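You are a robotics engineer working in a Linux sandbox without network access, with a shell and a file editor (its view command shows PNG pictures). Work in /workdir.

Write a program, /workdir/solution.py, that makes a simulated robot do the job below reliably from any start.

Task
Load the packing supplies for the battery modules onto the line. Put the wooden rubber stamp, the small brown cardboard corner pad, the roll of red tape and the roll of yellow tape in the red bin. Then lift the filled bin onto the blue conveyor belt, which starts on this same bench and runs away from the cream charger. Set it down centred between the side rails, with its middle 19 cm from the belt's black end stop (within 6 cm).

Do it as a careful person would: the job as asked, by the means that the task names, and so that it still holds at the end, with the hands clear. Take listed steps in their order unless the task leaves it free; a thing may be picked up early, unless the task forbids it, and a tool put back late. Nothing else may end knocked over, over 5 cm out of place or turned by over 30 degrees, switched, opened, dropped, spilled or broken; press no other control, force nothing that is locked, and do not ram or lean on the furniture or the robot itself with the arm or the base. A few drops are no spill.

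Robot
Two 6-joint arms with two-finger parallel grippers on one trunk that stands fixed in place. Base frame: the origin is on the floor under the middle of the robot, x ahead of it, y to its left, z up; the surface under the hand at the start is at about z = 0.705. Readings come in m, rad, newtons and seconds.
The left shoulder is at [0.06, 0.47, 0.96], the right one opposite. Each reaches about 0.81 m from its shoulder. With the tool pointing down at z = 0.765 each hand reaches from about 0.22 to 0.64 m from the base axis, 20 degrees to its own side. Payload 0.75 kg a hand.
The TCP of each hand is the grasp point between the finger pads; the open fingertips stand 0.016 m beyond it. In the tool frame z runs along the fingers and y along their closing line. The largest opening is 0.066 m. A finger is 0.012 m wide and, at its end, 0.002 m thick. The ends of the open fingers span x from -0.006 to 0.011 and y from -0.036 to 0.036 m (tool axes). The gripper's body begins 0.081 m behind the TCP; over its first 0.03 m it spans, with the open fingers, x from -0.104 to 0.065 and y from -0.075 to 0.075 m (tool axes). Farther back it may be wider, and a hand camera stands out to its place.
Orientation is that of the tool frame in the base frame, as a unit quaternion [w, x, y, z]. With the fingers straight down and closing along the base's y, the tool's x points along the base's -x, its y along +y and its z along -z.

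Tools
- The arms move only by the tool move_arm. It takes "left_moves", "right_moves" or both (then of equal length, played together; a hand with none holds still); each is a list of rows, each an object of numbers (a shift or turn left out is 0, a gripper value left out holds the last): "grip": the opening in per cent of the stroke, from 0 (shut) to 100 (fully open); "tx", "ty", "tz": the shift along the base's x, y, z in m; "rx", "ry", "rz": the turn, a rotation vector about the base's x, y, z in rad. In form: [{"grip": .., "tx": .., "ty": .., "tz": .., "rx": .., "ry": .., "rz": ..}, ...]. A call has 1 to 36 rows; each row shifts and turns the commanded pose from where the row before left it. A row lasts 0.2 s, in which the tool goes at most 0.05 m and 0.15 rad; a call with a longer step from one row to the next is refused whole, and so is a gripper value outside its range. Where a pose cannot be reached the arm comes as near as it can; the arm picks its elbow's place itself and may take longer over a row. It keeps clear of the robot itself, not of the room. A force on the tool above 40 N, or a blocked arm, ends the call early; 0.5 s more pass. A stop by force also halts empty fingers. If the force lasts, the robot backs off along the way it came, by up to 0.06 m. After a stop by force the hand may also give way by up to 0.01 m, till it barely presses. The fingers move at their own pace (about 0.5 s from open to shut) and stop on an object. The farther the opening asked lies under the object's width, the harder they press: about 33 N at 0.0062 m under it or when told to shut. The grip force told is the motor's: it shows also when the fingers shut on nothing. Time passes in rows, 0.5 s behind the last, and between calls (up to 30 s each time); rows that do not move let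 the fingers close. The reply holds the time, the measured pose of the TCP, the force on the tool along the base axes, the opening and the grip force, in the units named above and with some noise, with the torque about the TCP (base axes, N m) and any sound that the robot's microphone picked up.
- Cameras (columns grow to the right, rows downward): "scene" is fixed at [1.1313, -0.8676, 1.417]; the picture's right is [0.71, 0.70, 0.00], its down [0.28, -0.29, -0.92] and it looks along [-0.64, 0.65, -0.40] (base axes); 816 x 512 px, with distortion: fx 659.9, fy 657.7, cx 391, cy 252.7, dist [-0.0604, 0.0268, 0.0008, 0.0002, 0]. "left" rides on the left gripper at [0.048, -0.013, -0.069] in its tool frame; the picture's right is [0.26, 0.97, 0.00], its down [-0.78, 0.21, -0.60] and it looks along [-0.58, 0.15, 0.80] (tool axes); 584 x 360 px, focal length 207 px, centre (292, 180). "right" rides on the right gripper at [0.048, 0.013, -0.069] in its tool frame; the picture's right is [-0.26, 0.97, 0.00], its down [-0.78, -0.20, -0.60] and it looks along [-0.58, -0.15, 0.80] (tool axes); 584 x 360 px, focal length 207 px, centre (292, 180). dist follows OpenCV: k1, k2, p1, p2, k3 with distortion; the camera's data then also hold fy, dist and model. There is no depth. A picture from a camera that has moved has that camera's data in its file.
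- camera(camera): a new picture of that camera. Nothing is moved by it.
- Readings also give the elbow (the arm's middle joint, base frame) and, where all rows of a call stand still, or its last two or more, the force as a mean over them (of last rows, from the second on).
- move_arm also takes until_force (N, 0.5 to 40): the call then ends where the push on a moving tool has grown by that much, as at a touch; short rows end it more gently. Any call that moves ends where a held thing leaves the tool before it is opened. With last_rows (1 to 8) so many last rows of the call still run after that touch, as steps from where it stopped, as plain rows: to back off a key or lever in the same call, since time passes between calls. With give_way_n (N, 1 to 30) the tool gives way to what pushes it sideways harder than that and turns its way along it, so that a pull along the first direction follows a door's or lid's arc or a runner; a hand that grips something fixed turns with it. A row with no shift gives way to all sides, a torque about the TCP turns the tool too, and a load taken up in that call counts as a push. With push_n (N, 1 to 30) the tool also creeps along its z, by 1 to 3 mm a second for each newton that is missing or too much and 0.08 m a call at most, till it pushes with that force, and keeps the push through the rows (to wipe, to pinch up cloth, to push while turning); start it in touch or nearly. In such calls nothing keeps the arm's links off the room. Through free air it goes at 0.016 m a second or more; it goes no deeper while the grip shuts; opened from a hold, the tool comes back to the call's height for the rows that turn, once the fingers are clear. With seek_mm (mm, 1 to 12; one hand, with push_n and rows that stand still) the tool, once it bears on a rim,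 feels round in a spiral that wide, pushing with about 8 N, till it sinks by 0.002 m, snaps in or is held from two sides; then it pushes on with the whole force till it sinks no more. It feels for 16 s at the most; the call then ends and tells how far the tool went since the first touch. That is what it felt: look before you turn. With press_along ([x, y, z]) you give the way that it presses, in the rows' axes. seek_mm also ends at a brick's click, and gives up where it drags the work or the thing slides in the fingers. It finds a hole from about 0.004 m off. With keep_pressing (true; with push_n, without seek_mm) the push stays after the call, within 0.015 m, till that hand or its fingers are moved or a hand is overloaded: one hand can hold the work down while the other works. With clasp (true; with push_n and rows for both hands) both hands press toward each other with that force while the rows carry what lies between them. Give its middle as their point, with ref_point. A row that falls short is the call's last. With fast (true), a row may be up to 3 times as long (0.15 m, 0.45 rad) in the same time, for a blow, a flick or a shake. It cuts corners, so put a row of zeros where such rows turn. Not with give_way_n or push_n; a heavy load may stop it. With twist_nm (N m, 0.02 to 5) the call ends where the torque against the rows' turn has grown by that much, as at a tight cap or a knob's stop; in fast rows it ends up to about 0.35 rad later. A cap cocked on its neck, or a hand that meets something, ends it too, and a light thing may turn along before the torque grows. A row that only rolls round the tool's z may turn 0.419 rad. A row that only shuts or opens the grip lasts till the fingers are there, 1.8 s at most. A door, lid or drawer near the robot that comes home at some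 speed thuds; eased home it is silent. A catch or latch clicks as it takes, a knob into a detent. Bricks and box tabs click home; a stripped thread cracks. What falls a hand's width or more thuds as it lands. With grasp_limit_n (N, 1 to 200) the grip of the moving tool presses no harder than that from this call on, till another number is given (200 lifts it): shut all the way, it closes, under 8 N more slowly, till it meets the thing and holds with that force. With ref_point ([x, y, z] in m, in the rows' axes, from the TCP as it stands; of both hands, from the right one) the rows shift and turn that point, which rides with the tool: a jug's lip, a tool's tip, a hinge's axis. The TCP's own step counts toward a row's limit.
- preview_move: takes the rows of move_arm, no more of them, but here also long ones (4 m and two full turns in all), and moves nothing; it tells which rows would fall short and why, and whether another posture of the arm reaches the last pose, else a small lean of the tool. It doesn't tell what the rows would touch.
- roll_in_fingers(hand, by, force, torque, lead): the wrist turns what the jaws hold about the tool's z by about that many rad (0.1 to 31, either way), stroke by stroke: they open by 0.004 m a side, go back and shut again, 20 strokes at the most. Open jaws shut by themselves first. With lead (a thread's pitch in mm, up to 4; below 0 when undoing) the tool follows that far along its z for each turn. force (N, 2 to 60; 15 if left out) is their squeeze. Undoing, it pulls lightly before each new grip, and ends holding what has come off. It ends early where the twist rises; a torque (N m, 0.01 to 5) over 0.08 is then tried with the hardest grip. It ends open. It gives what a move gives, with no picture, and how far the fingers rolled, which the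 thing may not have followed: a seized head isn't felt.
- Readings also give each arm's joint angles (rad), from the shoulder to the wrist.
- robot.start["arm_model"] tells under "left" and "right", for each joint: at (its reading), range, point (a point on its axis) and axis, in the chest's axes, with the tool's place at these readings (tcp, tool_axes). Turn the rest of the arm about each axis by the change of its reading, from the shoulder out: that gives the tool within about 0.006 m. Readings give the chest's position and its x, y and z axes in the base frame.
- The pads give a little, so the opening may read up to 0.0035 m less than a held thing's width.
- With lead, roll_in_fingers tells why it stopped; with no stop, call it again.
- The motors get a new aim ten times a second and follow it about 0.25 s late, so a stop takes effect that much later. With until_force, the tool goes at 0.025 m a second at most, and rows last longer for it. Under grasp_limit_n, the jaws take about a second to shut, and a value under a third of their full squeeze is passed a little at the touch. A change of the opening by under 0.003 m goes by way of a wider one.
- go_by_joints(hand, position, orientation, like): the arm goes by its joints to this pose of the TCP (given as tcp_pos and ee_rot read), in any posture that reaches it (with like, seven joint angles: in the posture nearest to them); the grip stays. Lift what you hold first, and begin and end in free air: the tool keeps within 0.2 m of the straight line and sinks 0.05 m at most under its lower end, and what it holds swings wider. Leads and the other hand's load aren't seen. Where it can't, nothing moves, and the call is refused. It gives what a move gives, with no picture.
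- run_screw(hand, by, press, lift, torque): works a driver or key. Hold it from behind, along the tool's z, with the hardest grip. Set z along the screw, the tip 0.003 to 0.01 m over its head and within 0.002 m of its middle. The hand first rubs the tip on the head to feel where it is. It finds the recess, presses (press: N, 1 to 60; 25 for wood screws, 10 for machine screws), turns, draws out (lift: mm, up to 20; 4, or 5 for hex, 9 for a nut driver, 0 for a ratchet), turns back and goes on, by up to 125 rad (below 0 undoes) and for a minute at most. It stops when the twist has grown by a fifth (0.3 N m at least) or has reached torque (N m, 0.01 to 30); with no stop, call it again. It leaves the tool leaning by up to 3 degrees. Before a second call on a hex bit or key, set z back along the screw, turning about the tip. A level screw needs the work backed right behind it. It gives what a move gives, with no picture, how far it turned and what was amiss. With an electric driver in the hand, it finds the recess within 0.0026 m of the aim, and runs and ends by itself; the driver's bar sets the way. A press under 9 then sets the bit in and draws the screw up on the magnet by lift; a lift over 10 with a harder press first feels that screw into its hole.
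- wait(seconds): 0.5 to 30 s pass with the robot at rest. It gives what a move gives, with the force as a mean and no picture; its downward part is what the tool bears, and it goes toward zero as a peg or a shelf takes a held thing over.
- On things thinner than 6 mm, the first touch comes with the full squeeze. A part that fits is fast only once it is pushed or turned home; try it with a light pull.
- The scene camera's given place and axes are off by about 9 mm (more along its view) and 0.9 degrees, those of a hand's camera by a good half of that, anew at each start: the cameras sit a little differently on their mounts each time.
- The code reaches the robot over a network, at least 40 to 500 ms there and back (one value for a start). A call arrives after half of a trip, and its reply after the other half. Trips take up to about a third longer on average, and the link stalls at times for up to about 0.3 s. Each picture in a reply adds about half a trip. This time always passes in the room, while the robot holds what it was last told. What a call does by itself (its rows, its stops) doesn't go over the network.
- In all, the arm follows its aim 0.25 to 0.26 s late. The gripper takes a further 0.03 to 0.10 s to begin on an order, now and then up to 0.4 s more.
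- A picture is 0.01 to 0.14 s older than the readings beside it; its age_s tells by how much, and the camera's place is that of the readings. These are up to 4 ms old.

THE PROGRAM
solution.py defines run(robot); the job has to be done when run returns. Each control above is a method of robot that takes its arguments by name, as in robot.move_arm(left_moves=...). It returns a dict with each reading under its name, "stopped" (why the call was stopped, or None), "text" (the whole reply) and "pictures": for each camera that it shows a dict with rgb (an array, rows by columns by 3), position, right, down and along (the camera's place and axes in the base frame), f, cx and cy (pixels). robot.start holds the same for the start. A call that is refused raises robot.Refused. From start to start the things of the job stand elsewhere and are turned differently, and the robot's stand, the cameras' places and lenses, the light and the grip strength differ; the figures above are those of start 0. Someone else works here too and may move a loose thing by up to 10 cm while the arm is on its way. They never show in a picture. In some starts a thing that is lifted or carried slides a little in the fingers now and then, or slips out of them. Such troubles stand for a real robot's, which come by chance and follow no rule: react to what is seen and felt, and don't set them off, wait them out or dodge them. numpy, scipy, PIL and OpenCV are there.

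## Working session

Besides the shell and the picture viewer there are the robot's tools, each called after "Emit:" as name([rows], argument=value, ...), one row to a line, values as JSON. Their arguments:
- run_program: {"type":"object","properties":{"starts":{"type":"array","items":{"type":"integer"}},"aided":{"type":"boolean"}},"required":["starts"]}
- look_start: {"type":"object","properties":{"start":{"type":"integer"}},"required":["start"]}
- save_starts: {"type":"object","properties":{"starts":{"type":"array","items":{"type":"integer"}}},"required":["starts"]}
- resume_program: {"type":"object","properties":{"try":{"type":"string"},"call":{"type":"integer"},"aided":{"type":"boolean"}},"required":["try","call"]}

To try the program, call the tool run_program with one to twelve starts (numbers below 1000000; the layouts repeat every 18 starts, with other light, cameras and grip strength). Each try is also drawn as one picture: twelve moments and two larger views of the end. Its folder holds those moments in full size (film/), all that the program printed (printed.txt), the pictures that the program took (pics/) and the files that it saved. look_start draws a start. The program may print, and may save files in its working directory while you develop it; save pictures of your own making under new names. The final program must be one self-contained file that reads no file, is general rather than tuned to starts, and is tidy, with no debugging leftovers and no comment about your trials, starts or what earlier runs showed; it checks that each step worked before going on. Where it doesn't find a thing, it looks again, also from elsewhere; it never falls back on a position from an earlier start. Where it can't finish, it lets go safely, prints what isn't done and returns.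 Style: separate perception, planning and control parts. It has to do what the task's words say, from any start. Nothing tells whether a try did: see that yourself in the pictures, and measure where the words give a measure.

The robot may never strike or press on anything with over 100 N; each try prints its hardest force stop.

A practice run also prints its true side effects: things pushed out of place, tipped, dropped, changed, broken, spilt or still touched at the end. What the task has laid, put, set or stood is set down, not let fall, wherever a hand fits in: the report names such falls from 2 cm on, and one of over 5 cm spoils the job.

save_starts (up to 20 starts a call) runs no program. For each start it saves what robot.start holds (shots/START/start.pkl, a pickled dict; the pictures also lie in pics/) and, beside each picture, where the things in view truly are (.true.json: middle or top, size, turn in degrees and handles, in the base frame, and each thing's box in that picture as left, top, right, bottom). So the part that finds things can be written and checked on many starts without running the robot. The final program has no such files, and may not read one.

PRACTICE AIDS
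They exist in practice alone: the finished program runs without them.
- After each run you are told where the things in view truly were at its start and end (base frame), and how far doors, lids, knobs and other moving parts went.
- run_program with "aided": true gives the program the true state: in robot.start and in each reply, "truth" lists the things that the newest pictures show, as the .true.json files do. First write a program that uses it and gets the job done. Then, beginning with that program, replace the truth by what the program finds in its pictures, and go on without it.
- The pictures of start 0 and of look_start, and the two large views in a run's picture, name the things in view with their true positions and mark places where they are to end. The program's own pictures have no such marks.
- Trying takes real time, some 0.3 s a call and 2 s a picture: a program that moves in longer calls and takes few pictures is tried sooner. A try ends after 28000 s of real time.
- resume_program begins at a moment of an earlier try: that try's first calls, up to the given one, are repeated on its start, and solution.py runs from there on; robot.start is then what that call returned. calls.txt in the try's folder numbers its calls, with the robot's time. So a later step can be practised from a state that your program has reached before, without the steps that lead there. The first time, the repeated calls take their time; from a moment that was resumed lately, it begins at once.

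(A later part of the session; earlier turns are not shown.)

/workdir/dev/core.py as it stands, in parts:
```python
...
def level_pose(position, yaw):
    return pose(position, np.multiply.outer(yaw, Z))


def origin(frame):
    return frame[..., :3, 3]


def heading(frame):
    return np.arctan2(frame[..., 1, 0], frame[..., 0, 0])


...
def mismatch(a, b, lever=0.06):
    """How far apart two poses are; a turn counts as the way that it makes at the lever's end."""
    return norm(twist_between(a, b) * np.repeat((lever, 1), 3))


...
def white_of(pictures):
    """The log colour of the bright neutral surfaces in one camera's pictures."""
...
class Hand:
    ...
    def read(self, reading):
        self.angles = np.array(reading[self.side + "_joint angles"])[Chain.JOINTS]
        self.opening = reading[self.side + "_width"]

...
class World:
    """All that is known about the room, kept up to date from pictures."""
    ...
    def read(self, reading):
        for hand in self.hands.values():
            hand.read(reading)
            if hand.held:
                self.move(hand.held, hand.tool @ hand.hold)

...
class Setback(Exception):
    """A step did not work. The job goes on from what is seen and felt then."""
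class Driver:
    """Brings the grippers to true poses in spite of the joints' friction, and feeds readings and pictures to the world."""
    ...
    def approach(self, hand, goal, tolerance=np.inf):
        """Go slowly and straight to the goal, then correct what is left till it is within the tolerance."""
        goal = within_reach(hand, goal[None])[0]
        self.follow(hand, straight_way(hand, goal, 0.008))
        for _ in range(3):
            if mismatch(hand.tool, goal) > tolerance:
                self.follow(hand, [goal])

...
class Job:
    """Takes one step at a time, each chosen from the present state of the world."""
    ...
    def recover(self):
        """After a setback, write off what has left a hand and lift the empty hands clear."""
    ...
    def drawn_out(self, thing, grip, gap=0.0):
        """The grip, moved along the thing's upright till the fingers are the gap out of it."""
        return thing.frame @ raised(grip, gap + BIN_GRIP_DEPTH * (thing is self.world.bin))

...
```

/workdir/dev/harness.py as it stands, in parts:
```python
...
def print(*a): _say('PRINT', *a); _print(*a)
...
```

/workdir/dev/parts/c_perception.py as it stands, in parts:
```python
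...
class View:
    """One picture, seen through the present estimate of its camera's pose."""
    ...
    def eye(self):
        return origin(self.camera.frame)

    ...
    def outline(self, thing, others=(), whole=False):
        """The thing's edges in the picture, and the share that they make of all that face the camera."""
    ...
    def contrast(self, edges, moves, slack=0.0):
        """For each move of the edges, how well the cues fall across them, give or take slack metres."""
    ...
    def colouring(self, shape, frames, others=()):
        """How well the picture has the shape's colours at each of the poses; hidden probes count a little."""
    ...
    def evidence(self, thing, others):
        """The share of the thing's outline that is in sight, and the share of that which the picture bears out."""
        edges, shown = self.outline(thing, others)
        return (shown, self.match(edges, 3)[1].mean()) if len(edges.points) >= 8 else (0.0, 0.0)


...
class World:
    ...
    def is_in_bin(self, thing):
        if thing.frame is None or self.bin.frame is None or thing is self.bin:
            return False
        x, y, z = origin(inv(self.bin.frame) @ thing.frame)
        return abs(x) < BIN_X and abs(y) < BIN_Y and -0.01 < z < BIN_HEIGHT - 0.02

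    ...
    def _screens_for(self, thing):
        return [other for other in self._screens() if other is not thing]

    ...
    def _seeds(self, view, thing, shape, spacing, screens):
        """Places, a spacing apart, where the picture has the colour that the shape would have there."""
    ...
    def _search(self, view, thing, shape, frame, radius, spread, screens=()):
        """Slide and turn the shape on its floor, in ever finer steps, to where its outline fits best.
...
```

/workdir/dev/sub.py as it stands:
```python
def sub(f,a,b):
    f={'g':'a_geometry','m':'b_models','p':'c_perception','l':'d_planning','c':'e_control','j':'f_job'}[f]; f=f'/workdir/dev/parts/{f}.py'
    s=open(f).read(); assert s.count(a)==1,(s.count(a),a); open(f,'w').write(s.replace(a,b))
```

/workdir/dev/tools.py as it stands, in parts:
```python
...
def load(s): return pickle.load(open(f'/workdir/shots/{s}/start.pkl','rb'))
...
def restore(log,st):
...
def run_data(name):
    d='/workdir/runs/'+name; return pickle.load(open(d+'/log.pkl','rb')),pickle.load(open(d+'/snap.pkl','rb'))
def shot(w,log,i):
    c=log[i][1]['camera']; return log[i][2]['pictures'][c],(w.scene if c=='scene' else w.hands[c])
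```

```bash
cd /workdir/dev; cat parts/e_control.py parts/f_job.py
```

```text
# ======================================================================================
# Control
# ======================================================================================

class Setback(Exception):
    """A step did not work. The job goes on from what is seen and felt then."""


class Driver:
    """Brings the grippers to true poses in spite of the joints' friction, and feeds readings and pictures to the world."""
    ROW_KEYS = "rx", "ry", "rz", "tx", "ty", "tz"
    SLIDING_PUSH = 3.0

    def __init__(self, robot, world):
        self.robot, self.world, self.reading = robot, world, robot.start
        self.senses = {hand: np.ones(6) for hand in world.hands.values()}
        self.halted = set()

    def picture(self, name):
        return self.robot.camera(camera=name)["pictures"][name]

    def look(self, hand, focus=None):
        self.world.digest(self.picture(hand.side), hand, focus)

    def overlook(self, focus=None):
        self.world.digest(self.picture("scene"), self.world.scene, focus)

    def measure_carried_bin(self, hand):
        self.world.digest_carried_bin(self.picture("scene"), hand)

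    def measure_stray_bin(self, hand):
        self.world.digest_stray_bin([(self.picture("scene"), self.world.scene), (self.picture(hand.side), hand)])

    def play(self, hand, rows, **options):
        for i in range(0, len(rows), 36):
            try:
                self.reading = self.robot.move_arm(**{hand.side + "_moves": rows[i:i + 36]}, **options)
            except self.robot.Refused as refusal:
                raise Setback(f"a move was refused ({refusal})") from refusal
            self.world.read(self.reading)
            if self.reading["stopped"]:
                self.halted.add(hand)
                raise Setback(f"the {hand.side} arm was {self.reading['stopped']}")

    def grip(self, hand, opening):
        self.play(hand, [{"grip": min(100.0, 100 * opening / FULL_OPENING)}])

    def follow(self, hand, way, **options):
        """Run through the true tool poses, leading each joint by its lag. After a stop the command has no lead."""
        senses, rows = self.senses[hand], []
        angles = farthest = hand.angles + hand.error
        aim = hand.chain.forward(hand.angles)[0] if hand in self.halted else self._aim(hand, angles, hand.tool)
        self.halted.discard(hand)
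        for goal in way:
            angles = hand.chain.inverse(goal, angles)
            senses[(angles - farthest) * senses < -0.0008] *= -1
            farthest = np.where((angles - farthest) * senses > 0, angles, farthest)
            last, aim = aim, self._aim(hand, angles, goal)
            twist = twist_between(last, aim)
            count = 1 + int(max(norm(twist[:3]) / 0.14, norm(twist[3:]) / 0.04))
            rows += [dict(zip(self.ROW_KEYS, (twist / count).tolist()))] * count
        self.play(hand, rows, **options)

    def _aim(self, hand, angles, tool):
        """The command under which the joints, coming the way they last went, rest at these true angles."""
        lever = norm((origin(tool) - hand.chain.shoulder)[:2])
        sag = np.array([0, 0.04 * lever, 0.009, 0, 0, 0])
        friction = 0.9 * np.array([0.003, 0.04 * lever, 0.011, 0.003, 0.005, 0.005])
        return hand.chain.forward(angles - hand.error - sag + friction * self.senses[hand])[0]

    def travel(self, hand, goal):
        self.follow(hand, way_over(self.world, hand, goal))

    def approach(self, hand, goal, tolerance=np.inf):
        """Go slowly and straight to the goal, then correct what is left till it is within the tolerance."""
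        goal = within_reach(hand, goal[None])[0]
        self.follow(hand, straight_way(hand, goal, 0.008))
        for _ in range(3):
            if mismatch(hand.tool, goal) > tolerance:
                self.follow(hand, [goal])

    def descend(self, hand, goal):
        """Come down to a pose at or near touch, without pushing on against anything that is in the way."""
        self.approach(hand, goal)
        if 0.002 < mismatch(hand.tool, goal) < 0.008:
            self.follow(hand, [goal])

    def drag(self, hand, shift):
        """Bear down lightly on what lies under the fingertips, and take it along."""
        way = straight_way(hand, pose(shift) @ hand.tool, 0.008)
        self.follow(hand, [hand.tool] * 4 + list(way), push_n=self.SLIDING_PUSH, press_along=[0, 0, -1])

    def rise(self, hand, height):
        self.follow(hand, straight_way(hand, raised(hand.tool, height), 0.01))


# ======================================================================================
# The job
# ======================================================================================

# Tool settings from which each hand's camera overlooks its side of the bench, and at which an idle hand is out of the way.
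LOOKOUTS = {"left": [(0.36, 0.16, 1.05, -20 * DEG, 0, 0), (0.5, 0.38, 1.03, -90 * DEG, 0, 0), (0.38, 0.44, 1.03, 0, 0, 0)],
            "right": [(0.33, -0.2, 1.03, 0, 0, 0), (0.42, -0.2, 1.0, 90 * DEG, 0, 0), (0.42, -0.36, 0.98, 90 * DEG, 0, 0),
                      (0.34, -0.42, 0.98, 0, 0, 0)]}
PARKED = {"left": (0.38, 0.44, 1.03, 0, 0, 0), "right": (0.23, -0.51, 1.0, -60 * DEG, 0, 0)}
MOST_STEPS, MOST_SETBACKS = 90, 20
HIGH_LOOK, LOW_LOOK = 0.09, 0.035


class Unfinished(Exception):
    """The job cannot be finished."""


class Job:
    """Takes one step at a time, each chosen from the present state of the world."""

    def __init__(self, robot):
        self.start = robot.start
        self.world = World(robot.start)
        self.driver = Driver(robot, self.world)
        self.surveyed = False

    def do(self):
        setbacks, troubled = 0, False
        for _ in range(MOST_STEPS):
            try:
                if troubled:
                    self.recover()
                troubled = False
                if self.step():
                    return
            except Setback as setback:
                print(f"Setback: {setback}.")
                setbacks, troubled = setbacks + 1, True
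                if setbacks > MOST_SETBACKS:
                    raise Unfinished("too many steps did not work") from setback
        raise Unfinished("it took too many steps")

    def step(self):
        """Do the next thing that is to be done; tell whether the whole job is."""
        world = self.world
        busy = [hand for hand in world.hands.values() if hand.held]
        lost = [thing for thing in world.things if thing.missing]
        if not self.surveyed:
            self.survey()
        elif busy and busy[0].held is world.bin:
            self.carry_bin(busy[0])
        elif busy:
            self.put_down(busy[0])
        elif lost:
            self.search(lost[0])
        elif not bin_is_at_goal(world):
            self.take(world.bin, lambda: plan_bin_grip(world))
        elif not world.bin_is_full:
            self.fetch()
        else:
            return self.confirm()
        return False

    def recover(self):
        """After a setback, write off what has left a hand and lift the empty hands clear."""
        for hand in self.world.hands.values():
            if hand.held and not hand.feels_load:
                fallen = self.world.riding_on(hand.held)
                for thing in fallen:
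                    thing.missing = True
                self.release(hand)
                if self.world.bin in fallen:
                    self.driver.measure_stray_bin(hand)
            elif not hand.held and origin(hand.tool)[2] < 0.9:
                self.driver.rise(hand, 0.05)

    def give_up(self, reason):
        """Set down what is held, take the hands away and tell what is left to do."""
        world = self.world
        for _ in range(3):
            with suppress(Setback):
                self.recover()
                for hand in world.hands.values():
                    if hand.held:
                        self.put_back(hand)
                self.clear_way_for(None)
                break
        left = [f"the {item.name} is not in the bin" for item in world.supplies if item.missing or not world.is_in_bin(item)]
        print(f"Not finished, as {reason}: " + ", ".join(left + ["the filled bin is not in its place on the conveyor"]) + ".")

    # ---- Looking

    def survey(self):
        world, driver = self.world, self.driver
        shots = []
        for side, hand in world.hands.items():
            pictures = [self.start["pictures"][side]]
            shots.append((self.start, pictures[0], hand))
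            for lookout in LOOKOUTS[side]:
                driver.travel(hand, tool_pose(lookout))
                pictures.append(driver.picture(side))
                shots.append((driver.reading, pictures[-1], hand))
            hand.calibrate(pictures)
        self.clear_way_for(None)
        overview = driver.reading, driver.picture("scene"), world.scene
        for order in ([overview, *shots], [*shots, overview]):
            world.doubt()
            for reading, picture, camera in order:
                world.read(reading)
                world.digest(picture, camera)
        self.surveyed = True

    def search(self, thing):
        """Look from one place after another. What went out of sight in the bin and is nowhere else is still in it."""
        world, driver = self.world, self.driver
        driver.overlook(thing)
        for hand, tool in viewpoints(world, thing):
            self.clear_way_for(hand)
            driver.travel(hand, tool)
            driver.grip(hand, FULL_OPENING)
            driver.look(hand, thing)
            if thing is world.bin and thing.frame is not None:
                driver.measure_stray_bin(hand)
            if not thing.missing:
                return
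        if not world.is_in_bin(thing):
            raise Unfinished(f"the {thing.name} was not found")
        print(f"The {thing.name} cannot be made out in the bin, but it is nowhere else.")
        thing.missing = False

    def inspect(self, hand, thing):
        self.driver.look(hand, thing)
        if not thing.seen:
            thing.refute()
            raise Setback(f"the {thing.name} is not where it was")

    def confirm(self):
        self.clear_way_for(None)
        self.driver.look(self.world.hands["left"], self.world.bin)
        self.driver.overlook(self.world.bin)
        return self.world.bin_is_full and bin_is_at_goal(self.world) and not any(thing.missing for thing in self.world.things)

    # ---- Taking

    def clear_way_for(self, hand):
        for other in self.world.hands.values():
            parked = tool_pose(PARKED[other.side])
            if other is not hand and mismatch(other.tool, parked) > 0.04:
                self.driver.travel(other, parked)

    def fetch(self):
        """Go for the first supply that can be had. The pad is slid into the open if the fingers do not fit round it."""
        for item in self.world.supplies:
            if not self.world.is_in_bin(item):
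                transfer = Transfer(self.world, item)
                cost = transfer.pick().cost
                if item.shape is PAD and transfer.slide().cost < (np.inf if item.wedged else cost):
                    return self.slide(item, transfer.slide)
                if np.isfinite(cost):
                    return self.take(item, transfer.pick)
        raise Unfinished("no hand can get at what is left")

    def drawn_out(self, thing, grip, gap=0.0):
        """The grip, moved along the thing's upright till the fingers are the gap out of it."""
        return thing.frame @ raised(grip, gap + BIN_GRIP_DEPTH * (thing is self.world.bin))

    def reach(self, thing, choose, opening):
        """Bring a hand close over the thing as choose() advises, which is asked anew after each look from above."""
        driver, shape, looked = self.driver, thing.shape, None
        for _ in range(5):
            plan = choose()
            if not np.isfinite(plan.cost):
                raise Setback(f"no hand can get at the {thing.name}")
            hand = plan.hand
            above = over_grip(hand, self.drawn_out(thing, plan.grip), HIGH_LOOK)
            if hand is looked and mismatch(hand.tool, above) < 0.025:
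                break
            self.clear_way_for(hand)
            driver.travel(hand, above)
            driver.grip(hand, opening)
            self.inspect(hand, thing)
            looked = hand
            if thing.shape is not shape:
                raise Setback(f"the {thing.name} lies in another way")
        else:
            raise Setback(f"the {thing.name} does not stay in one place")
        driver.approach(hand, raised(self.drawn_out(thing, plan.grip), LOW_LOOK), 0.004)
        planned = thing.frame
        self.inspect(hand, thing)
        if mismatch(planned, thing.frame) > 0.015:
            raise Setback(f"the {thing.name} has moved")
        return plan

    def take(self, thing, choose):
        driver = self.driver
        hand, grip, *_ = self.reach(thing, choose, thing.shape.handle.opening)
        thing.wedged = True
        driver.approach(hand, self.drawn_out(thing, grip, 0.022), 0.0015)
        driver.descend(hand, thing.frame @ grip)
        if mismatch(hand.tool, thing.frame @ grip) > 0.009:
            raise Setback(f"the hand did not get down to the {thing.name}")
        thing.wedged = False
        driver.grip(hand, 0)
        self.world.take(hand, thing)
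        self.check_hold(hand)
        thing.refuted.clear()
        driver.rise(hand, 0.02)
        self.check_hold(hand)

    def slide(self, item, choose):
        hand, press, _, shift = self.reach(item, choose, 0.0)
        self.driver.approach(hand, raised(item.frame @ press, 0.005), 0.003)
        item.wedged = False
        self.driver.drag(hand, shift)
        self.world.move(item, pose(shift) @ item.frame)
        self.driver.rise(hand, HIGH_LOOK)
        self.inspect(hand, item)

    def check_hold(self, hand):
        if not hand.feels_load:
            raise Setback(f"the {hand.held.name} is not in the hand")

    # ---- Setting down

    def put_down(self, hand):
        world, driver, item = self.world, self.driver, hand.held
        transfer = Transfer(world, item)
        for attempt in range(5):
            rest, cost = transfer.place(hand)
            if not np.isfinite(cost):
                self.put_back(hand)
                raise Setback(f"there is no place to put the {item.name}")
            in_bin = footprint_distance(np.vstack(world.bin.pieces()), origin(rest)) < 0
            above = within_reach(hand, raised(rest @ inv(hand.hold), BIN_HEIGHT + TRAVEL_GAP if in_bin else 0.05)[None])[0]
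            if attempt and mismatch(hand.tool, above) < 0.02 and not world.bin.missing:
                break
            driver.travel(hand, above)
            self.check_hold(hand)
            driver.overlook(world.bin)
            driver.look(hand)
        else:
            self.put_back(hand)
            raise Setback(f"the place for the {item.name} does not stay put")
        self.set_down(hand, rest)
        self.inspect(hand, item)

    def carry_bin(self, hand):
        """Carry the bin low and level, measuring again and again how it hangs in the hand."""
        world, driver = self.world, self.driver
        driver.measure_carried_bin(hand)
        _, way, cost = plan_carry(world, hand, inv(hand.hold)[None], 0)
        if not np.isfinite(cost):
            self.put_back(hand)
            raise Setback("there is no way for the bin as it is held")
        aloft = way[:np.flatnonzero(norm(origin(way - way[-1])[:, :2], axis=1) < 1e-6)[0] + 1]
        if slope(world.bin.frame) > 8 * DEG:
            driver.approach(hand, way[0] @ inv(hand.hold))
        for stretch in np.array_split(aloft, 1 + len(aloft) // 12):
            driver.follow(hand, stretch @ inv(hand.hold))
            self.check_hold(hand)
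            driver.measure_carried_bin(hand)
        driver.look(hand)
        driver.approach(hand, raised(way[-1], 0.02) @ inv(hand.hold), 0.004)
        driver.measure_carried_bin(hand)
        self.set_down(hand, min(bin_goals(world), key=lambda goal: mismatch(goal, way[-1])))
        driver.overlook(world.bin)
        driver.look(hand, world.bin)

    def put_back(self, hand):
        self.driver.travel(hand, raised(hand.taken_from, 0.03) @ inv(hand.hold))
        self.set_down(hand, hand.taken_from)

    def set_down(self, hand, rest):
        """Lower the held thing till it stands, and let go. A stop just short of the place means that it stands already."""
        goal = rest @ inv(hand.hold)
        try:
            self.driver.approach(hand, raised(goal, 0.015), 0.003)
            self.driver.descend(hand, raised(goal, -0.002))
        except Setback:
            if mismatch(hand.tool, goal) > 0.02:
                raise
        self.check_hold(hand)
        self.release(hand)

    def release(self, hand):
        self.driver.grip(hand, hand.held.shape.handle.opening)
        self.world.let_go(hand)
        self.driver.rise(hand, HIGH_LOOK)


def run(robot):
    job = Job(robot)
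    try:
        job.do()
    except Unfinished as reason:
        job.give_up(reason)
```

```bash
cd /workdir/dev; cat harness.py drops.py build.py sub.py brief.py t17.py
```

```text
import pickle as _pickle, time as _time
_LOG, _TRUE, _TRACE, _print = [], {}, [], print
def _say(*a): _TRACE.append(' '.join(map(str, a)))
def print(*a): _say('PRINT', *a); _print(*a)
def _parse(T, out):
    for t in T:
        n = t['name']
        if 'loading' in n: out['conveyor'] = pose((*t['top'][:2], BENCH_Z)); out['charger'] = pose((t['top'][0], t['top'][1] - 0.92, BENCH_Z))
        if 'centre' not in t or 'size' not in t: continue
        F = level_pose(np.r_[t['centre'][:2], t['foot_top_z'][0]], np.radians(t['yaw'] - (90 if 'pallet' in n else 0)))
        k = 'pallet' if 'pallet' in n else 'red bin' if 'bin' in n else 'rubber stamp' if 'stamp' in n else 'corner pad' if 'pad' in n else 'tape' if 'tape' in n else None
        if k == 'tape': out.setdefault('tapes', []).append(F)
        elif k: out[k] = F
def _errors(w):
    o = []
    for t in w.things:
        F = _TRUE.get(t.name)
        if 'tape' in t.name and t.frame is not None and _TRUE.get('tapes'): F = min(_TRUE['tapes'], key=lambda F: norm(origin(F) - origin(t.frame)))
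        nm = t.name.split()[0][:3] if 'tape' in t.name else t.name.split()[-1][:3]
        if t.frame is None or t.missing: o.append(nm + '?')
        elif F is not None and t.seen:
            e = twist_between(F, t.frame); k = t.shape.symmetry
            o.append('%s(%.0f,%.0f,%.0f;%.0f)' % (nm, *(e[3:] * 1e3), wrap(e[2] * k) / k / DEG * (k < 24)))
        elif t.seen: o.append(nm)
    return ' '.join(o)
class _Rob:
    def __init__(s, r): s.r = r; s.start = r.start; s.Refused = r.Refused; _parse(r.start.get('truth', []), _TRUE); _LOG.append(('start', {}, r.start))
    def __getattr__(s, n):
        def f(**k):
            r = getattr(s.r, n)(**k); _LOG.append((n, k, r))
            if r.get('truth'): _TRUE.pop('tapes', None); _parse(r['truth'], _TRUE)
            if r.get('stopped'): _say('   [%d] STOP' % (len(_LOG) - 1), r['text'].replace('\n', ' | ')[:700])
            for line in r['text'].split('\n'):
                if 'sound' in line.lower() or 'heard' in line.lower(): _say('   [%d] %s' % (len(_LOG) - 1, line))
            return r
        return f
def _wrap(cls, name, after):
    if not hasattr(cls, name): return
    old = getattr(cls, name)
    def new(s, *a, **k):
        r = old(s, *a, **k); after(s, r, *a, **k); return r
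    setattr(cls, name, new)
def _v(x, f='%.1f'): return '(' + ','.join(f % v for v in x) + ')'
_wrap(World, 'digest', lambda w, r, pic, cam, focus=None: _say('   [%d] look %s %s: %s' % (len(_LOG) - 1, getattr(cam, 'side', 'scene'), focus.name if focus else '', _errors(w))))
def _moved(tag):
    def f(d, r, hand, goal, *a, **k):
        e = twist_between(goal, hand.tool)
        _say('   [%d] %s %s %s err %s %s F %s' % (len(_LOG) - 1, tag, hand.side, _v(settings_of(hand, goal) / [1, 1, 1, DEG, DEG, DEG], '%.3g'), _v(e[3:] * 1e3), _v(e[:3] / DEG), _v(d.reading[hand.side + '_ft_force'], '%.0f')))
    return f
for _n in ('travel', 'approach', 'descend'): _wrap(Driver, _n, _moved(_n))
_wrap(Driver, 'grip', lambda d, r, hand, o: _say('   [%d] grip %s %.3f -> %.4f %.0f N' % (len(_LOG) - 1, hand.side, o, hand.opening, d.reading[hand.side + '_gripper_force'])))
def _wrap_plan(name):
    old = globals()[name]
    def new(*a, **k):
        t0 = _time.time(); r = old(*a, **k)
        _say('  %s %.0fs' % (name, _time.time() - t0), (r.hand.side, '%.1f' % r.cost) if isinstance(r, Plan) else ''); return r
    globals()[name] = new
for _n in ('plan_bin_grip',): _wrap_plan(_n)
def _gap(tr, hand, T, F): return 1e3 * Room(tr.world, tr.item).clearance(T, gripper_shape(hand.sign, tr.item.shape.handle.opening).skin, F[2, 3])
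_wrap(Transfer, 'pick', lambda tr, r: _say('  pick', tr.item.name, r.hand.side, 'cost %.1f gap %.0f' % (r.cost, _gap(tr, r.hand, tr.item.frame @ r.grip, tr.item.frame)), _v(origin(r.grip) * 1e3, '%.0f')))
_wrap(Transfer, 'place', lambda tr, r, hand: _say('  place', tr.item.name, hand.side, 'cost %.1f gap %.0f' % (r[1], _gap(tr, hand, r[0] @ inv(hand.hold), r[0])), _v(origin(r[0]), '%.3f')))
_wrap(World, 'digest_carried_bin', lambda w, r, pic, hand: _say('      bin in hand', 'tilt', _v(w.bin.frame[:2, 2] / DEG), 'z %.3f' % w.bin.frame[2, 3], 'grip', _v(origin(inv(hand.hold)) * 1e3, '%.0f')))
_wrap(Transfer, 'slide', lambda tr, r: _say('  slide', tr.item.name, r.hand and r.hand.side, 'cost %.1f' % r.cost, r.shift))
_wrap(Driver, 'drag', lambda d, r, hand, shift: _say('   [%d] drag' % (len(_LOG) - 1), hand.side, _v(origin(hand.tool), '%.3f'), d.reading['text'].replace('\n', ' | ')[:300]))
_wrap(World, 'digest_stray_bin', lambda w, r, shots: _say('PRINT stray bin', w.bin.missing, _v(transform(w.bin.frame, 0.06 * Z[None])[0], '%.3f'), 'tilt %.0f' % (slope(w.bin.frame) / DEG), [(t['centre'], t.get('tilt')) for t in _LOG[-1][2].get('truth', []) if 'bin' in t['name'] and 'centre' in t]))
_SNAP = {}
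def _state(w): return dict(things={t.name: (t.forms.index(t.shape), t.frame, t.missing) for t in w.things}, scene=w.scene.frame, cov=w.estimator.covariance.astype('f4'), hands={s: (h.bias.angles, h.drift.angles, h.mount, h.white, h.hold, h.held and h.held.name, h.angles, h.opening) for s, h in w.hands.items()})
_wrap(World, 'digest', lambda w, r, *a: _SNAP.__setitem__(len(_LOG) - 1, _state(w)))
_run = run
def run(robot):
    t0 = _time.time()
    try: _run(_Rob(robot))
    finally:
        _pickle.dump(_LOG, open('log.pkl', 'wb')); _pickle.dump(_SNAP, open('snap.pkl', 'wb')); open('trace.txt', 'w').write('\n'.join(_TRACE) + '\n'); _print('calls', len(_LOG), 'real %.0f s' % (_time.time() - t0), 'cpu %.0f' % _time.process_time())

_old_play, _DROP = Driver.play, dict(rng=None, n=0)
def _play(d, hand, rows, **o):
    if _DROP['rng'] is None: _DROP['rng'] = np.random.default_rng(int(d.robot.start['pictures']['scene']['rgb'].sum()))
    rng, way = _DROP['rng'], sum(abs(r.get(k, 0)) for r in rows for k in ('tx', 'ty', 'tz'))
    if hand.held and way > 0.06 and _DROP['n'] < 3 and rng.random() < (0.16 if hand.held is d.world.bin else 0.12):
        _DROP['n'] += 1
        _old_play(d, hand, rows[:rng.integers(1, len(rows) + 1)])
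        print('DROP', hand.held.name, 'call', len(_LOG), _v(origin(hand.held.frame), '%.3f'))
        _old_play(d, hand, [{'grip': 100 * hand.held.shape.handle.opening / FULL_OPENING}, {}, {}])
        _old_play(d, hand, [{'grip': 0}])
        raise Setback('let go on purpose')
    _old_play(d, hand, rows, **o)
Driver.play = _play
import glob,sys
src=''.join(open(f).read() for f in sorted(glob.glob('/workdir/dev/parts/[a-z]_*.py'))).rstrip()+'\n'
open('/workdir/dev/core.py','w').write(src)
if len(sys.argv)>1:
    open('/workdir/solution.py','w').write(src+''.join('\n\n'+open('/workdir/dev/'+a).read() for a in sys.argv[1:] if a!='clean'))
def sub(f,a,b):
    f={'g':'a_geometry','m':'b_models','p':'c_perception','l':'d_planning','c':'e_control','j':'f_job'}[f]; f=f'/workdir/dev/parts/{f}.py'
    s=open(f).read(); assert s.count(a)==1,(s.count(a),a); open(f,'w').write(s.replace(a,b))
import sys,re,glob
def brief(d,lvl):
    print('==',d)
    for l in open(d+'/trace.txt'):
        l=l.rstrip()
        if 'PRINT' in l or 'STOP' in l or 'ound' in l or 'heard' in l: print(l[:170])
        elif 'descend' in l:
            e=[float(x) for x in re.search(r'err \((.*?)\)',l).group(1).split(',')]; f=[float(x) for x in re.search(r'F \((.*?)\)',l).group(1).split(',')]
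            if max(map(abs,e))>(6 if lvl else 8) or f[2]>24: print(l.strip()[:130])
        elif lvl and l.startswith(('  pick','  place','  slide')):
            k=l.split('cost')[0]
            last[0],o=(k,l),last[0]
            if o and o[0]!=k: print(o[1])
    if lvl and last[0]: print(last[0][1]); last[0]=None
last=[None]
lvl=int(sys.argv[1])
for a in sys.argv[2:]:
    for d in sorted(glob.glob(f'/workdir/runs/{a}*')): brief(d,lvl)
from tools import *
def cands(w,view,thing,shape):
    screens=w._screens_for(thing); out=[]
    for seed in w._seeds(view,thing,shape,0.028,screens):
        score,trial=w._search(view,thing,shape,level_pose(seed,0),0.028,np.pi/shape.symmetry)
        if score>0.15:
            shown,agreed=view.evidence(trial,screens); e=view.outline(trial,screens)[0]
            con=view.contrast(e,np.eye(4)[None])[0]; col=view.colouring(shape,trial.frame,screens); sc=con*np.sqrt(shown*col)
            if sc>0.22 and col>0.42 and agreed>0.65 and shown*agreed>shape.proof:
                off,ok=view.match(e,3)
                out.append((sc,'sc %.2f con %.2f col %.2f shown %.2f agr %.2f rms %.1f dist %.2f'%(sc,con,col,shown,agreed,np.sqrt((off[ok]**2).mean()),norm(origin(trial.frame)-view.eye)),origin(trial.frame)))
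    return sorted(out,key=lambda o:-o[0])
if __name__=='__main__':
  for name,lo,hi,step in(('013_start22',79,260,3),('013_start18',60,130,3)):
    log,S=run_data(name)
    for i in [i for i in S if lo<=i<=hi][::step]:
        w=restore(log,S[i]); pic,cam=shot(w,log,i); v=View(pic,cam); t=w.supplies[0]; t.frame=None; t.missing=True
        true=np.array([0.369,0.001] if '22' in name else [0.327,0.117])
        for k,sh in enumerate(t.forms):
            c=cands(w,v,t,sh)
            for good in(True,False):
                for o in [o for o in c if (norm(o[2][:2]-true)<0.04)==good][:1]: print(name[-2:],i,log[i][1]['camera'][0],'form',k,'TRUE ' if good else 'false',o[1],o[2],flush=True)
```

```bash
cd /workdir/dev; cat tools.py; export OMP_NUM_THREADS=1; python build.py; ls ../runs/011_start10 ../runs/013_start18
```

```text
import pickle, json, time, sys, numpy as np, cv2
import core
from core import *
np.set_printoptions(suppress=True,precision=3,linewidth=180)
def load(s): return pickle.load(open(f'/workdir/shots/{s}/start.pkl','rb'))
def parse(T,out=None):
    out={} if out is None else out
    tapes=[]
    for t in T:
        n=t['name']
        if 'loading' in n: out['conveyor']=pose((*t['top'][:2],BENCH_Z)); out['charger']=pose((t['top'][0],t['top'][1]-0.92,BENCH_Z))
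        if 'centre' not in t or 'size' not in t: continue
        F=level_pose(np.r_[t['centre'][:2],t['foot_top_z'][0]],np.radians(t['yaw']-(90 if 'pallet' in n else 0)))
        k='pallet' if 'pallet' in n else 'red bin' if 'bin' in n else 'rubber stamp' if 'stamp' in n else 'corner pad' if 'pad' in n else ('yellow tape' if F[2,3]>0.75 else 'red tape') if 'tape' in n else None
        if k: out[k]=F
    return out
def layout(s):
    out={}
    for c in('scene','left','right'): parse(json.load(open(f'/workdir/shots/{s%18}/pics/000_{c}.true.json'))['things'],out)
    if 'pallet' not in out: out['pallet']=pose((out['yellow tape'][0,3]+0.06,out['yellow tape'][1,3]+0.17,BENCH_Z))
    if 'conveyor' not in out: out['conveyor']=pose((0.515,0.47,BENCH_Z)); out['charger']=pose((0.515,-0.45,BENCH_Z))
    return out
def errors(w,L,only=False):
    o=[]
    for t in w.things:
        if only and not t.seen: continue
        if t.frame is None or t.name not in L: o.append(t.name.split()[-1][:3]+' --'); continue
        e=twist_between(L[t.name],t.frame); k=t.shape.symmetry; y=wrap(e[2]*k)/k/DEG*(k<24)
        o.append('%s%s(%.0f,%.0f,%.0f;%.0f)'%(t.name.split()[0][:3] if 'tape' in t.name else t.name.split()[-1][:3],'?' if t.missing else '*' if t.seen else '',*(e[3:]*1e3),y))
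    return ' '.join(o)
def draw(w,pic,cam,scale=1.5,robot=False):
    v=View(pic,cam); im=cv2.resize(pic['rgb'],None,fx=scale,fy=scale,interpolation=cv2.INTER_CUBIC)
    for t in w.placed()+(w._robot if robot else []):
        e=v.outline(t,w._screens())[0] if t.shape.cue or len(t.shape.marks) else None
        if e is None:
            P=transform(t.frame,t.shape.creases[:,0]); q=v.project(P); q=q[v.holds(q)]; ok=np.ones(len(q),int)*2
        elif len(e.points): q=e.pixels; ok=v.match(e,3)[1]
        else: continue
        for p,o in zip(q,ok): cv2.circle(im,tuple(np.round(((p+.5)*scale-.5)*8).astype(int)),9,[(255,0,255),(0,255,0),(0,200,255)][int(o)],-1,shift=3)
    return im
def sheet(ims,cols,name='/workdir/dev/z.png'):
    h,w=max(i.shape[0] for i in ims),max(i.shape[1] for i in ims); ims=[np.pad(i,((0,h-i.shape[0]),(0,w-i.shape[1]),(0,0))) for i in ims]
    ims+=[0*ims[0]]*(-len(ims)%cols); cv2.imwrite(name,np.vstack([np.hstack(ims[i:i+cols]) for i in range(0,len(ims),cols)])[...,::-1])

def restore(log,st):
    w=World(log[0][2])
    for t in w.things: k,t.frame,t.missing=st['things'][t.name]; t.shape=t.forms[k]
    w.scene.frame=st['scene']; w.estimator.covariance=st['cov'].astype(float)
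    for s,h in w.hands.items():
        h.bias.angles,h.drift.angles,h.mount,h.white,h.hold,held,h.angles,h.opening=st['hands'][s]; h.angles_at_look=h.angles
        h.held=next((t for t in w.things if t.name==held),None)
    w._robot=[p for h in w.hands.values() for p in h.parts()]
    return w
def run_data(name):
    d='/workdir/runs/'+name; return pickle.load(open(d+'/log.pkl','rb')),pickle.load(open(d+'/snap.pkl','rb'))
def shot(w,log,i):
    c=log[i][1]['camera']; return log[i][2]['pictures'][c],(w.scene if c=='scene' else w.hands[c])
../runs/011_start10:
calls.txt
film
film.png
log.pkl
pics
printed.txt
snap.pkl
solution.py
trace.txt

../runs/013_start18:
calls.txt
film
film.png
log.pkl
pics
printed.txt
snap.pkl
solution.py
trace.txt
```

```bash
cd /workdir/dev; export OMP_NUM_THREADS=1
cat > t18.py <<'E'
from tools import *
import glob,os
rng=np.random.default_rng(0)
def cands(w,view,thing,shape):
    screens=w._screens_for(thing); out=[]
    for seed in w._seeds(view,thing,shape,0.028,screens):
        score,trial=w._search(view,thing,shape,level_pose(seed,0),0.028,np.pi/shape.symmetry)
        if score>0.15:
            shown,agreed=view.evidence(trial,screens); e=view.outline(trial,screens)[0]
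            con=view.contrast(e,np.eye(4)[None])[0]; col=view.colouring(shape,trial.frame,screens); sc=con*np.sqrt(shown*col)
            if sc>0.22 and col>0.42 and agreed>0.65 and shown*agreed>shape.proof: out.append((sc,agreed,shown,col,origin(trial.frame)))
    return sorted(out,key=lambda o:-o[0])
R=[]; t0=time.time()
for d in sorted(glob.glob('/workdir/runs/011_*')):
    name=os.path.basename(d); log,S=run_data(name); ks=sorted(S)[1:]
    for i in rng.choice(ks,5,replace=False):
        for j in range(4):
            w=restore(log,S[i]); pic,cam=shot(w,log,i); v=View(pic,cam); t=w.supplies[j]
            if t.missing or any(h.held is t for h in w.hands.values()): continue
            true=origin(t.frame); inb=w.is_in_bin(t); t.frame=None; t.missing=True
            for k,sh in enumerate(t.forms):
                c=cands(w,v,t,sh)
                for good in(True,False):
                    for o in [o for o in c if (norm(o[4][:2]-true[:2])<0.02)==good][:1]: R.append((j,k,cam is w.scene,good,inb,*o[:4],name,i,o[4]))
    pickle.dump(R,open('t18.pkl','wb'))
    if time.time()-t0>480: break
for j in range(4):
  for k in range(3):
    for sc in(0,1):
      for good,inb in((1,0),(1,1),(0,None)):
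        r=np.array([x[5:7] for x in R if x[0]==j and x[1]==k and x[2]==sc and x[3]==good and (inb is None or x[4]==inb)])
        if len(r): print(j,k,'scene' if sc else 'hand ','TRUE ' if good else 'false',inb,len(r),'score',np.percentile(r[:,0],[0,25,50,100]),'agr',np.percentile(r[:,1],[0,25,50,100]))
E
timeout 570 python t18.py
```

```text
Traceback (most recent call last):
  File "/workdir/dev/t18.py", line 15, in <module>
    name=os.path.basename(d); log,S=run_data(name); ks=sorted(S)[1:]
                                    ~~~~~~~~^^^^^^
  File "/workdir/dev/tools.py", line 55, in run_data
    d='/workdir/runs/'+name; return pickle.load(open(d+'/log.pkl','rb')),pickle.load(open(d+'/snap.pkl','rb'))
                                                                                     ~~~~^^^^^^^^^^^^^^^^^^^^
FileNotFoundError: [Errno 2] No such file or directory: '/workdir/runs/011_start12/snap.pkl'
```

```bash
cd /workdir/dev; export OMP_NUM_THREADS=1; ls ../runs/*/snap.pkl; sed -i "s#glob.glob('/workdir/runs/011_\*')#map(os.path.dirname,glob.glob('/workdir/runs/01[1-3]_*/snap.pkl'))#" t18.py; timeout 575 python t18.py
```

```text
../runs/011_start10/snap.pkl
../runs/013_start18/snap.pkl
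../runs/013_start22/snap.pkl
0 0 hand  false None 1 score [0.309 0.309 0.309 0.309] agr [0.655 0.655 0.655 0.655]
0 0 scene TRUE  0 3 score [0.91  0.91  0.91  0.927] agr [1. 1. 1. 1.]
0 0 scene false None 4 score [0.396 0.751 0.872 0.875] agr [0.74  0.935 1.    1.   ]
0 1 hand  TRUE  0 1 score [0.378 0.378 0.378 0.378] agr [0.68 0.68 0.68 0.68]
0 2 hand  TRUE  0 1 score [0.375 0.375 0.375 0.375] agr [0.714 0.714 0.714 0.714]
0 2 hand  false None 1 score [0.69 0.69 0.69 0.69] agr [0.962 0.962 0.962 0.962]
0 2 scene TRUE  0 3 score [0.463 0.492 0.52  0.527] agr [0.754 0.757 0.761 0.771]
0 2 scene false None 3 score [0.543 0.55  0.556 0.614] agr [0.742 0.829 0.915 0.938]
1 0 hand  TRUE  0 4 score [0.674 0.725 0.786 0.951] agr [1. 1. 1. 1.]
1 0 hand  TRUE  1 1 score [0.735 0.735 0.735 0.735] agr [0.869 0.869 0.869 0.869]
1 0 scene TRUE  0 4 score [0.716 0.716 0.719 0.739] agr [0.974 0.984 0.987 1.   ]
1 1 hand  TRUE  0 1 score [0.608 0.608 0.608 0.608] agr [0.73 0.73 0.73 0.73]
1 1 hand  false None 2 score [0.256 0.298 0.339 0.422] agr [0.698 0.701 0.703 0.707]
2 0 scene TRUE  0 3 score [1. 1. 1. 1.] agr [1. 1. 1. 1.]
2 1 scene false None 3 score [0.382 0.436 0.49  0.534] agr [0.658 0.671 0.684 0.684]
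3 0 hand  TRUE  0 4 score [0.586 0.646 0.721 0.999] agr [0.958 0.99  1.    1.   ]
3 0 scene TRUE  0 4 score [0.641 0.91  1.    1.   ] agr [1. 1. 1. 1.]
3 1 hand  TRUE  0 1 score [0.607 0.607 0.607 0.607] agr [1. 1. 1. 1.]
3 1 hand  false None 1 score [0.51 0.51 0.51 0.51] agr [0.967 0.967 0.967 0.967]
3 1 scene false None 3 score [0.545 0.565 0.584 0.589] agr [0.658 0.658 0.658 0.658]
```

```bash
cd /workdir/dev; export OMP_NUM_THREADS=1; cp -r parts parts_v3
python - <<'E'
from sub import sub
sub('p','''        """The best place for the thing in the whole picture, if any is good enough."""
        screens, best, best_score = self._screens_for(thing), None, 0.22
        yaw = 0.0 if thing.frame is None else heading(thing.frame)
''','''        """The best place for the thing in the whole picture, if any is good enough. To move a known supply takes a clear sighting."""
        screens, best, best_score = self._screens_for(thing), None, 0.22
        yaw = 0.0 if thing.frame is None else heading(thing.frame)
        least_agreement = 0.85 if thing in self.supplies and thing.frame is not None else 0.65
''')
sub('p','colouring > 0.42 and agreed > 0.65 and','colouring > 0.42 and agreed > least_agreement and')
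sub('c','0.04 * lever, 0.011, 0.003','0.04 * lever, 0.009, 0.003')
sub('c','''        for _ in range(3):
            if mismatch(hand.tool, goal) > tolerance:''','''        for _ in range(5):
            if mismatch(hand.tool, goal) > tolerance:''')
sub('j','''        driver.approach(hand, self.drawn_out(thing, grip, 0.022), 0.0015)
        driver.descend''','''        poised = self.drawn_out(thing, grip, 0.022)
        driver.approach(hand, poised, 0.0015)
        if mismatch(hand.tool, poised) > 0.006:
            raise Setback(f"the hand did not get into line with the {thing.name}")
        driver.descend''')
E
python build.py; cat mksnap.py t15.py; tail -30 ../runs/011_start16/trace.txt | cut -c1-200; sed -n 235,256p ../runs/011_start16/calls.txt | cut -c1-150
```

```text
import rp,pickle,sys
src=[l for l in open('harness.py') if l.startswith('def _state')][0]; exec(src)
for a in sys.argv[1:]:
    run,s,last=map(int,a.split(':')); S={}
    hook=lambda G,w,pic,cam:S.__setitem__(len(G['_LOG'])-1,_state(w))
    rp.play(run,s,{i:hook for i in range(last+1)})
    pickle.dump(S,open(f'/workdir/runs/{run:03d}_start{s}/snap.pkl','wb')); print(a,len(S),flush=True)
from tools import *
log=pickle.load(open('../runs/011_start16/log.pkl','rb')); st=pickle.load(open('st16.pkl','rb'))
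ims=[]
for read,hi,si in((252,253,254),(256,257,258),(260,261,262),(273,274,275)):
    w=World(log[0][2])
    for t in w.things: t.frame=st['things'][t.name].copy(); t.missing=False
    w.scene.frame=st['scene']; w.estimator.covariance=st['cov'].copy()
    for s,h in w.hands.items(): h.bias.angles,h.drift.angles,h.mount,h.white,h.hold=st['hands'][s]
    h=w.hands['left']; h.held=w.bin; w.read(log[250][2])
    for t in w.riding_on(w.bin): t.missing=True
    w.let_go(h); w.read(log[read][2]); t0=time.time()
    shots=[(log[si][2]['pictures']['scene'],w.scene),(log[hi][2]['pictures']['left'],h)]
    w.digest_stray_bin(shots)
    print('%.0fs'%(time.time()-t0),w.bin.missing,transform(w.bin.frame,np.array([[0,0,.06]])),heading(w.bin.frame)/DEG,w.bin.frame[:3,2],slope(w.bin.frame)/DEG,[View(*s).evidence(w.bin,w._screens()) for s in shots],[(t.missing,w.is_in_bin(t)) for t in w.supplies])
    p=plan_bin_grip(w); print('  plan',p.cost, p.grip is not None and settings_of(p.hand,w.bin.frame@p.grip)/[1,1,1,DEG,DEG,DEG])
    ims+=[draw(w,*shots[0],scale=2)[260:620,600:1184],draw(w,*shots[1],scale=1)]
sheet(ims[:4],2)
   [330] travel left (0.36,0.21,1,49.1,0,0) err (-1.5,-0.1,-3.7) (0.4,0.2,0.2) F (12,-12,2)
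   [331] grip left 0.066 -> 0.0656 0 N
   [332] look left red bin: bin? con(-3,89,0;1) sta(3,10,2;-5) yel(5,3,5;-0)
   [333] travel left (0.423,0.0991,0.992,44.4,0,0) err (-0.8,-0.1,2.1) (-0.2,-0.2,-0.2) F (-16,18,-8)
   [334] grip left 0.066 -> 0.0656 0 N
   [335] look left red bin: bin? sta(2,10,2;-5) pad(11,6,1;-3) yel(5,2,4;-0)
   [336] travel left (0.339,0.0328,0.997,32.6,0,0) err (1.4,2.0,1.5) (0.1,0.1,0.3) F (0,0,2)
   [337] grip left 0.066 -> 0.0656 0 N
   [338] look left red bin: bin? sta(3,17,2;21) pad(10,7,1;-2) red(5,12,-8;-0) yel(4,2,4;-0)
   [339] travel left (0.52,0.42,1,83.8,0,0) err (-1.6,-3.4,-0.0) (-0.1,-0.2,-0.8) F (-17,1,-6)
   [340] grip left 0.066 -> 0.0656 0 N
   [341] look left red bin: bin? con(-4,90,0;1)
   [342] travel left (0.383,0.416,1,80.5,0,0) err (-0.4,-0.6,-1.5) (0.2,0.5,0.6) F (15,-2,3)
   [343] grip left 0.066 -> 0.0656 0 N
   [344] look left red bin: bin?
   [345] travel left (0.38,0.44,1.03,7.95e-16,0,0) err (0.6,0.9,3.0) (-0.3,0.0,-0.4) F (5,-2,-4)
   [346] travel right (0.511,-0.215,0.999,-60.5,0,0) err (2.4,1.1,3.2) (0.1,-0.4,0.3) F (-21,-13,-8)
   [347] grip right 0.066 -> 0.0660 0 N
   [348] look right red bin: bin? pal(6,5,-1;0) cha(10,3,0;0)
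   [349] travel right (0.36,-0.21,1,-49.1,0,0) err (3.0,-0.5,-4.7) (-0.4,0.3,-0.1) F (13,10,3)
   [350] grip right 0.066 -> 0.0660 0 N
   [351] look right red bin: bin? pal(7,5,-1;0) cha(9,3,0;0)
   [352] travel right (0.52,-0.42,1,-83.8,0,0) err (-2.1,1.2,3.0) (0.2,-0.5,0.1) F (-18,-2,-6)
   [353] grip right 0.066 -> 0.0660 0 N
   [354] look right red bin: bin? cha(9,2,0;0)
   [355] travel right (0.383,-0.416,1,-80.5,0,0) err (0.4,0.7,-0.1) (0.1,0.6,-0.1) F (14,1,3)
   [356] grip right 0.066 -> 0.0660 0 N
   [357] look right red bin: bin? cha(9,2,0;0)
   [358] travel right (0.23,-0.51,1,-60,0,0) err (1.2,-0.3,-0.0) (0.1,-0.3,0.2) F (11,-1,2)
PRINT Not finished, as the red bin was not found: the filled bin is not in its place on the conveyor.
235 590.2 s camera
236 599.3 s move_arm
237 600.3 s move_arm
238 600.6 s camera
239 605.4 s move_arm
240 605.8 s camera
241 607.9 s move_arm
242 609.0 s move_arm
243 610.0 s move_arm
244 611.0 s move_arm
245 613.4 s move_arm
246 614.5 s move_arm
247 615.9 s move_arm
248 617.4 s move_arm
249 617.7 s camera
250 621.9 s move_arm
251 623.6 s move_arm
252 626.2 s move_arm
253 626.6 s camera
254 631.1 s camera
255 636.2 s move_arm
256 637.2 s move_arm
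```

```bash
cd /workdir/dev; export OMP_NUM_THREADS=1
cat > mkresume.py <<'E'
# usage: mkresume.py  -> resume.py for 011_start16 call 250
import pickle,base64,zlib,numpy as np
log=pickle.load(open('../runs/011_start16/log.pkl','rb')); st=pickle.load(open('st16.pkl','rb'))
start={k:v for k,v in log[0][2].items() if k!='truth'}
start['pictures']={k:dict(p,rgb=p['rgb'][::4,::4].copy()) for k,p in start['pictures'].items()}
from core import *
def plain(x):
    if isinstance(x,np.ndarray): return {'__a':x.tolist(),'t':str(x.dtype)}
    if isinstance(x,dict): return {k:plain(v) for k,v in x.items()}
    if isinstance(x,(list,tuple)): return [plain(v) for v in x]
    if isinstance(x,np.generic): return x.item()
    return x
import json
blob=base64.b64encode(zlib.compress(json.dumps(plain(dict(start=start,st=st,white=white_of([log[0][2]['pictures']['scene']]))) ).encode())).decode()
open('resume.py','w').write('''
import base64 as _b, zlib as _z, json as _j
_D = _j.loads(_z.decompress(_b.b64decode(%r)), object_hook=lambda o: np.array(o['__a'], o['t']) if '__a' in o else o)
def _init(job, robot):
    st = _D['st']; job.start = _D['start']; w = job.world = World(_D['start']); job.driver = Driver(robot, w); job.surveyed = True
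    for t in w.things: t.frame = st['things'][t.name].copy(); t.missing = False
    w.scene.frame = st['scene']; w.scene.white = _D['white']; w.estimator.covariance = st['cov'].copy()
    for s, h in w.hands.items(): h.bias.angles, h.drift.angles, h.mount, h.white, h.hold = st['hands'][s]
    h = w.hands['left']; h.held = w.bin; h.taken_from = w.bin.frame; w.read(robot.start); job.driver.halted.add(h)
    job.recover()
Job.__init__ = _init
'''%blob)
E
python mkresume.py; python build.py harness.py resume.py; ls -la ../solution.py; grep -n "250\]" ../runs/011_start16/trace.txt | cut -c1-400
```

```text
-rw-r--r-- 1 agent agent 418498 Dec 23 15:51 ../solution.py
266:   [250] STOP time: 621.9 | left_tcp_pos: [0.4772, 0.2374, 0.9735] | left_ee_rot: [0.012, -0.005, 0.998, -0.058] | left_ft_force: [-5.3, 3.9, -3.5] | left_moment: [-0.25, -0.33, 0.09] | left_width: 0.0 | left_gripper_force: 18.1 | left_joint angles: [0.469, 0.377, 0.0, 1.346, 0.096, 1.344, 0.461] | left_elbow: [0.2079, 0.3953, 1.2169] | right_tcp_pos: [0.2262, -0.5233, 1.0036] | right_ee_rot: 
```

Emit:
resume_program(try="011_start16", call=250, aided=true)

```text
start 16: the program ran to its end; ended at 2638 s after 624 calls; force stops 0; side effects: none; picture: runs/014_start16/film.png
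truly, at the start (base frame, m): rubber stamp middle [0.41, -0.136, 0.81], turned 26.0 degrees; reject bin top [0.473, 0.11, 0.775], turned -156.0 degrees; insulating tape middle [0.499, -0.13, 0.78], turned 90.0 degrees; insulating tape middle [0.437, -0.315, 0.714], turned 72.0 degrees; cardboard corner pad middle [0.428, -0.218, 0.714], turned -173.0 degrees; reject bin middle [0.473, 0.11, 0.831], turned -156.0 degrees; conveyor loading spot top [0.665, 0.47, 0.76], turned 90.0 degrees
truly, at the end (base frame, m): reject bin top [0.477, 0.157, 0.775], turned -96.0 degrees; insulating tape middle [0.469, 0.109, 0.784], turned 59.0 degrees; cardboard corner pad middle [0.533, 0.124, 0.784], turned -67.0 degrees; reject bin middle [0.477, 0.157, 0.831], turned -96.0 degrees; conveyor loading spot top [0.665, 0.47, 0.76], turned 90.0 degrees; small wooden pallet middle [0.559, 0.04, 0.738], turned 90.0 degrees
truly, parts that move: sprung contact pin slides from 0 (shut) to 3 (open) mm: -0 at the start, -0 to -0 on the way, -0 at the end; charger switch turns from -45 (shut) to 45 (open) degrees: -45 at the start, -45 to -45 on the way, -45 at the end
The rubber stamp cannot be made out in the bin, but it is nowhere else.
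The red tape cannot be made out in the bin, but it is nowhere else.
Setback: the red bin does not stay in one place.
Setback: the red bin does not stay in one place.
Setback: the red bin does not stay in one place.
Setback: the red bin does not stay in one place.
Setback: the red bin does not stay in one place.
Setback: the red bin does not stay in one place.
Setback: the red bin does not stay in one place.
Setback: the red bin does not stay in one place.
Setback: the red bin does not stay in one place.
Setback: the red bin does not stay in one place.
Setback: the red bin does not stay in one place.
Setback: the red bin is not where it was.
Setback: the red bin does not stay in one place.
Setback: the red bin does not stay in one place.
Setback: the red bin does not stay in one place.
Setback: the red bin does not stay in one place.
Setback: the red bin does not stay in one place.
Setback: the red bin does not stay in one place.
Setback: the red bin does not stay in one place.
Setback: the red bin does not stay in one place.
Setback: the red bin does not stay in one place.
Not finished, as too many steps did not work: the filled bin is not in its place on the conveyor.
calls 625 real 3138 s cpu 327
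```

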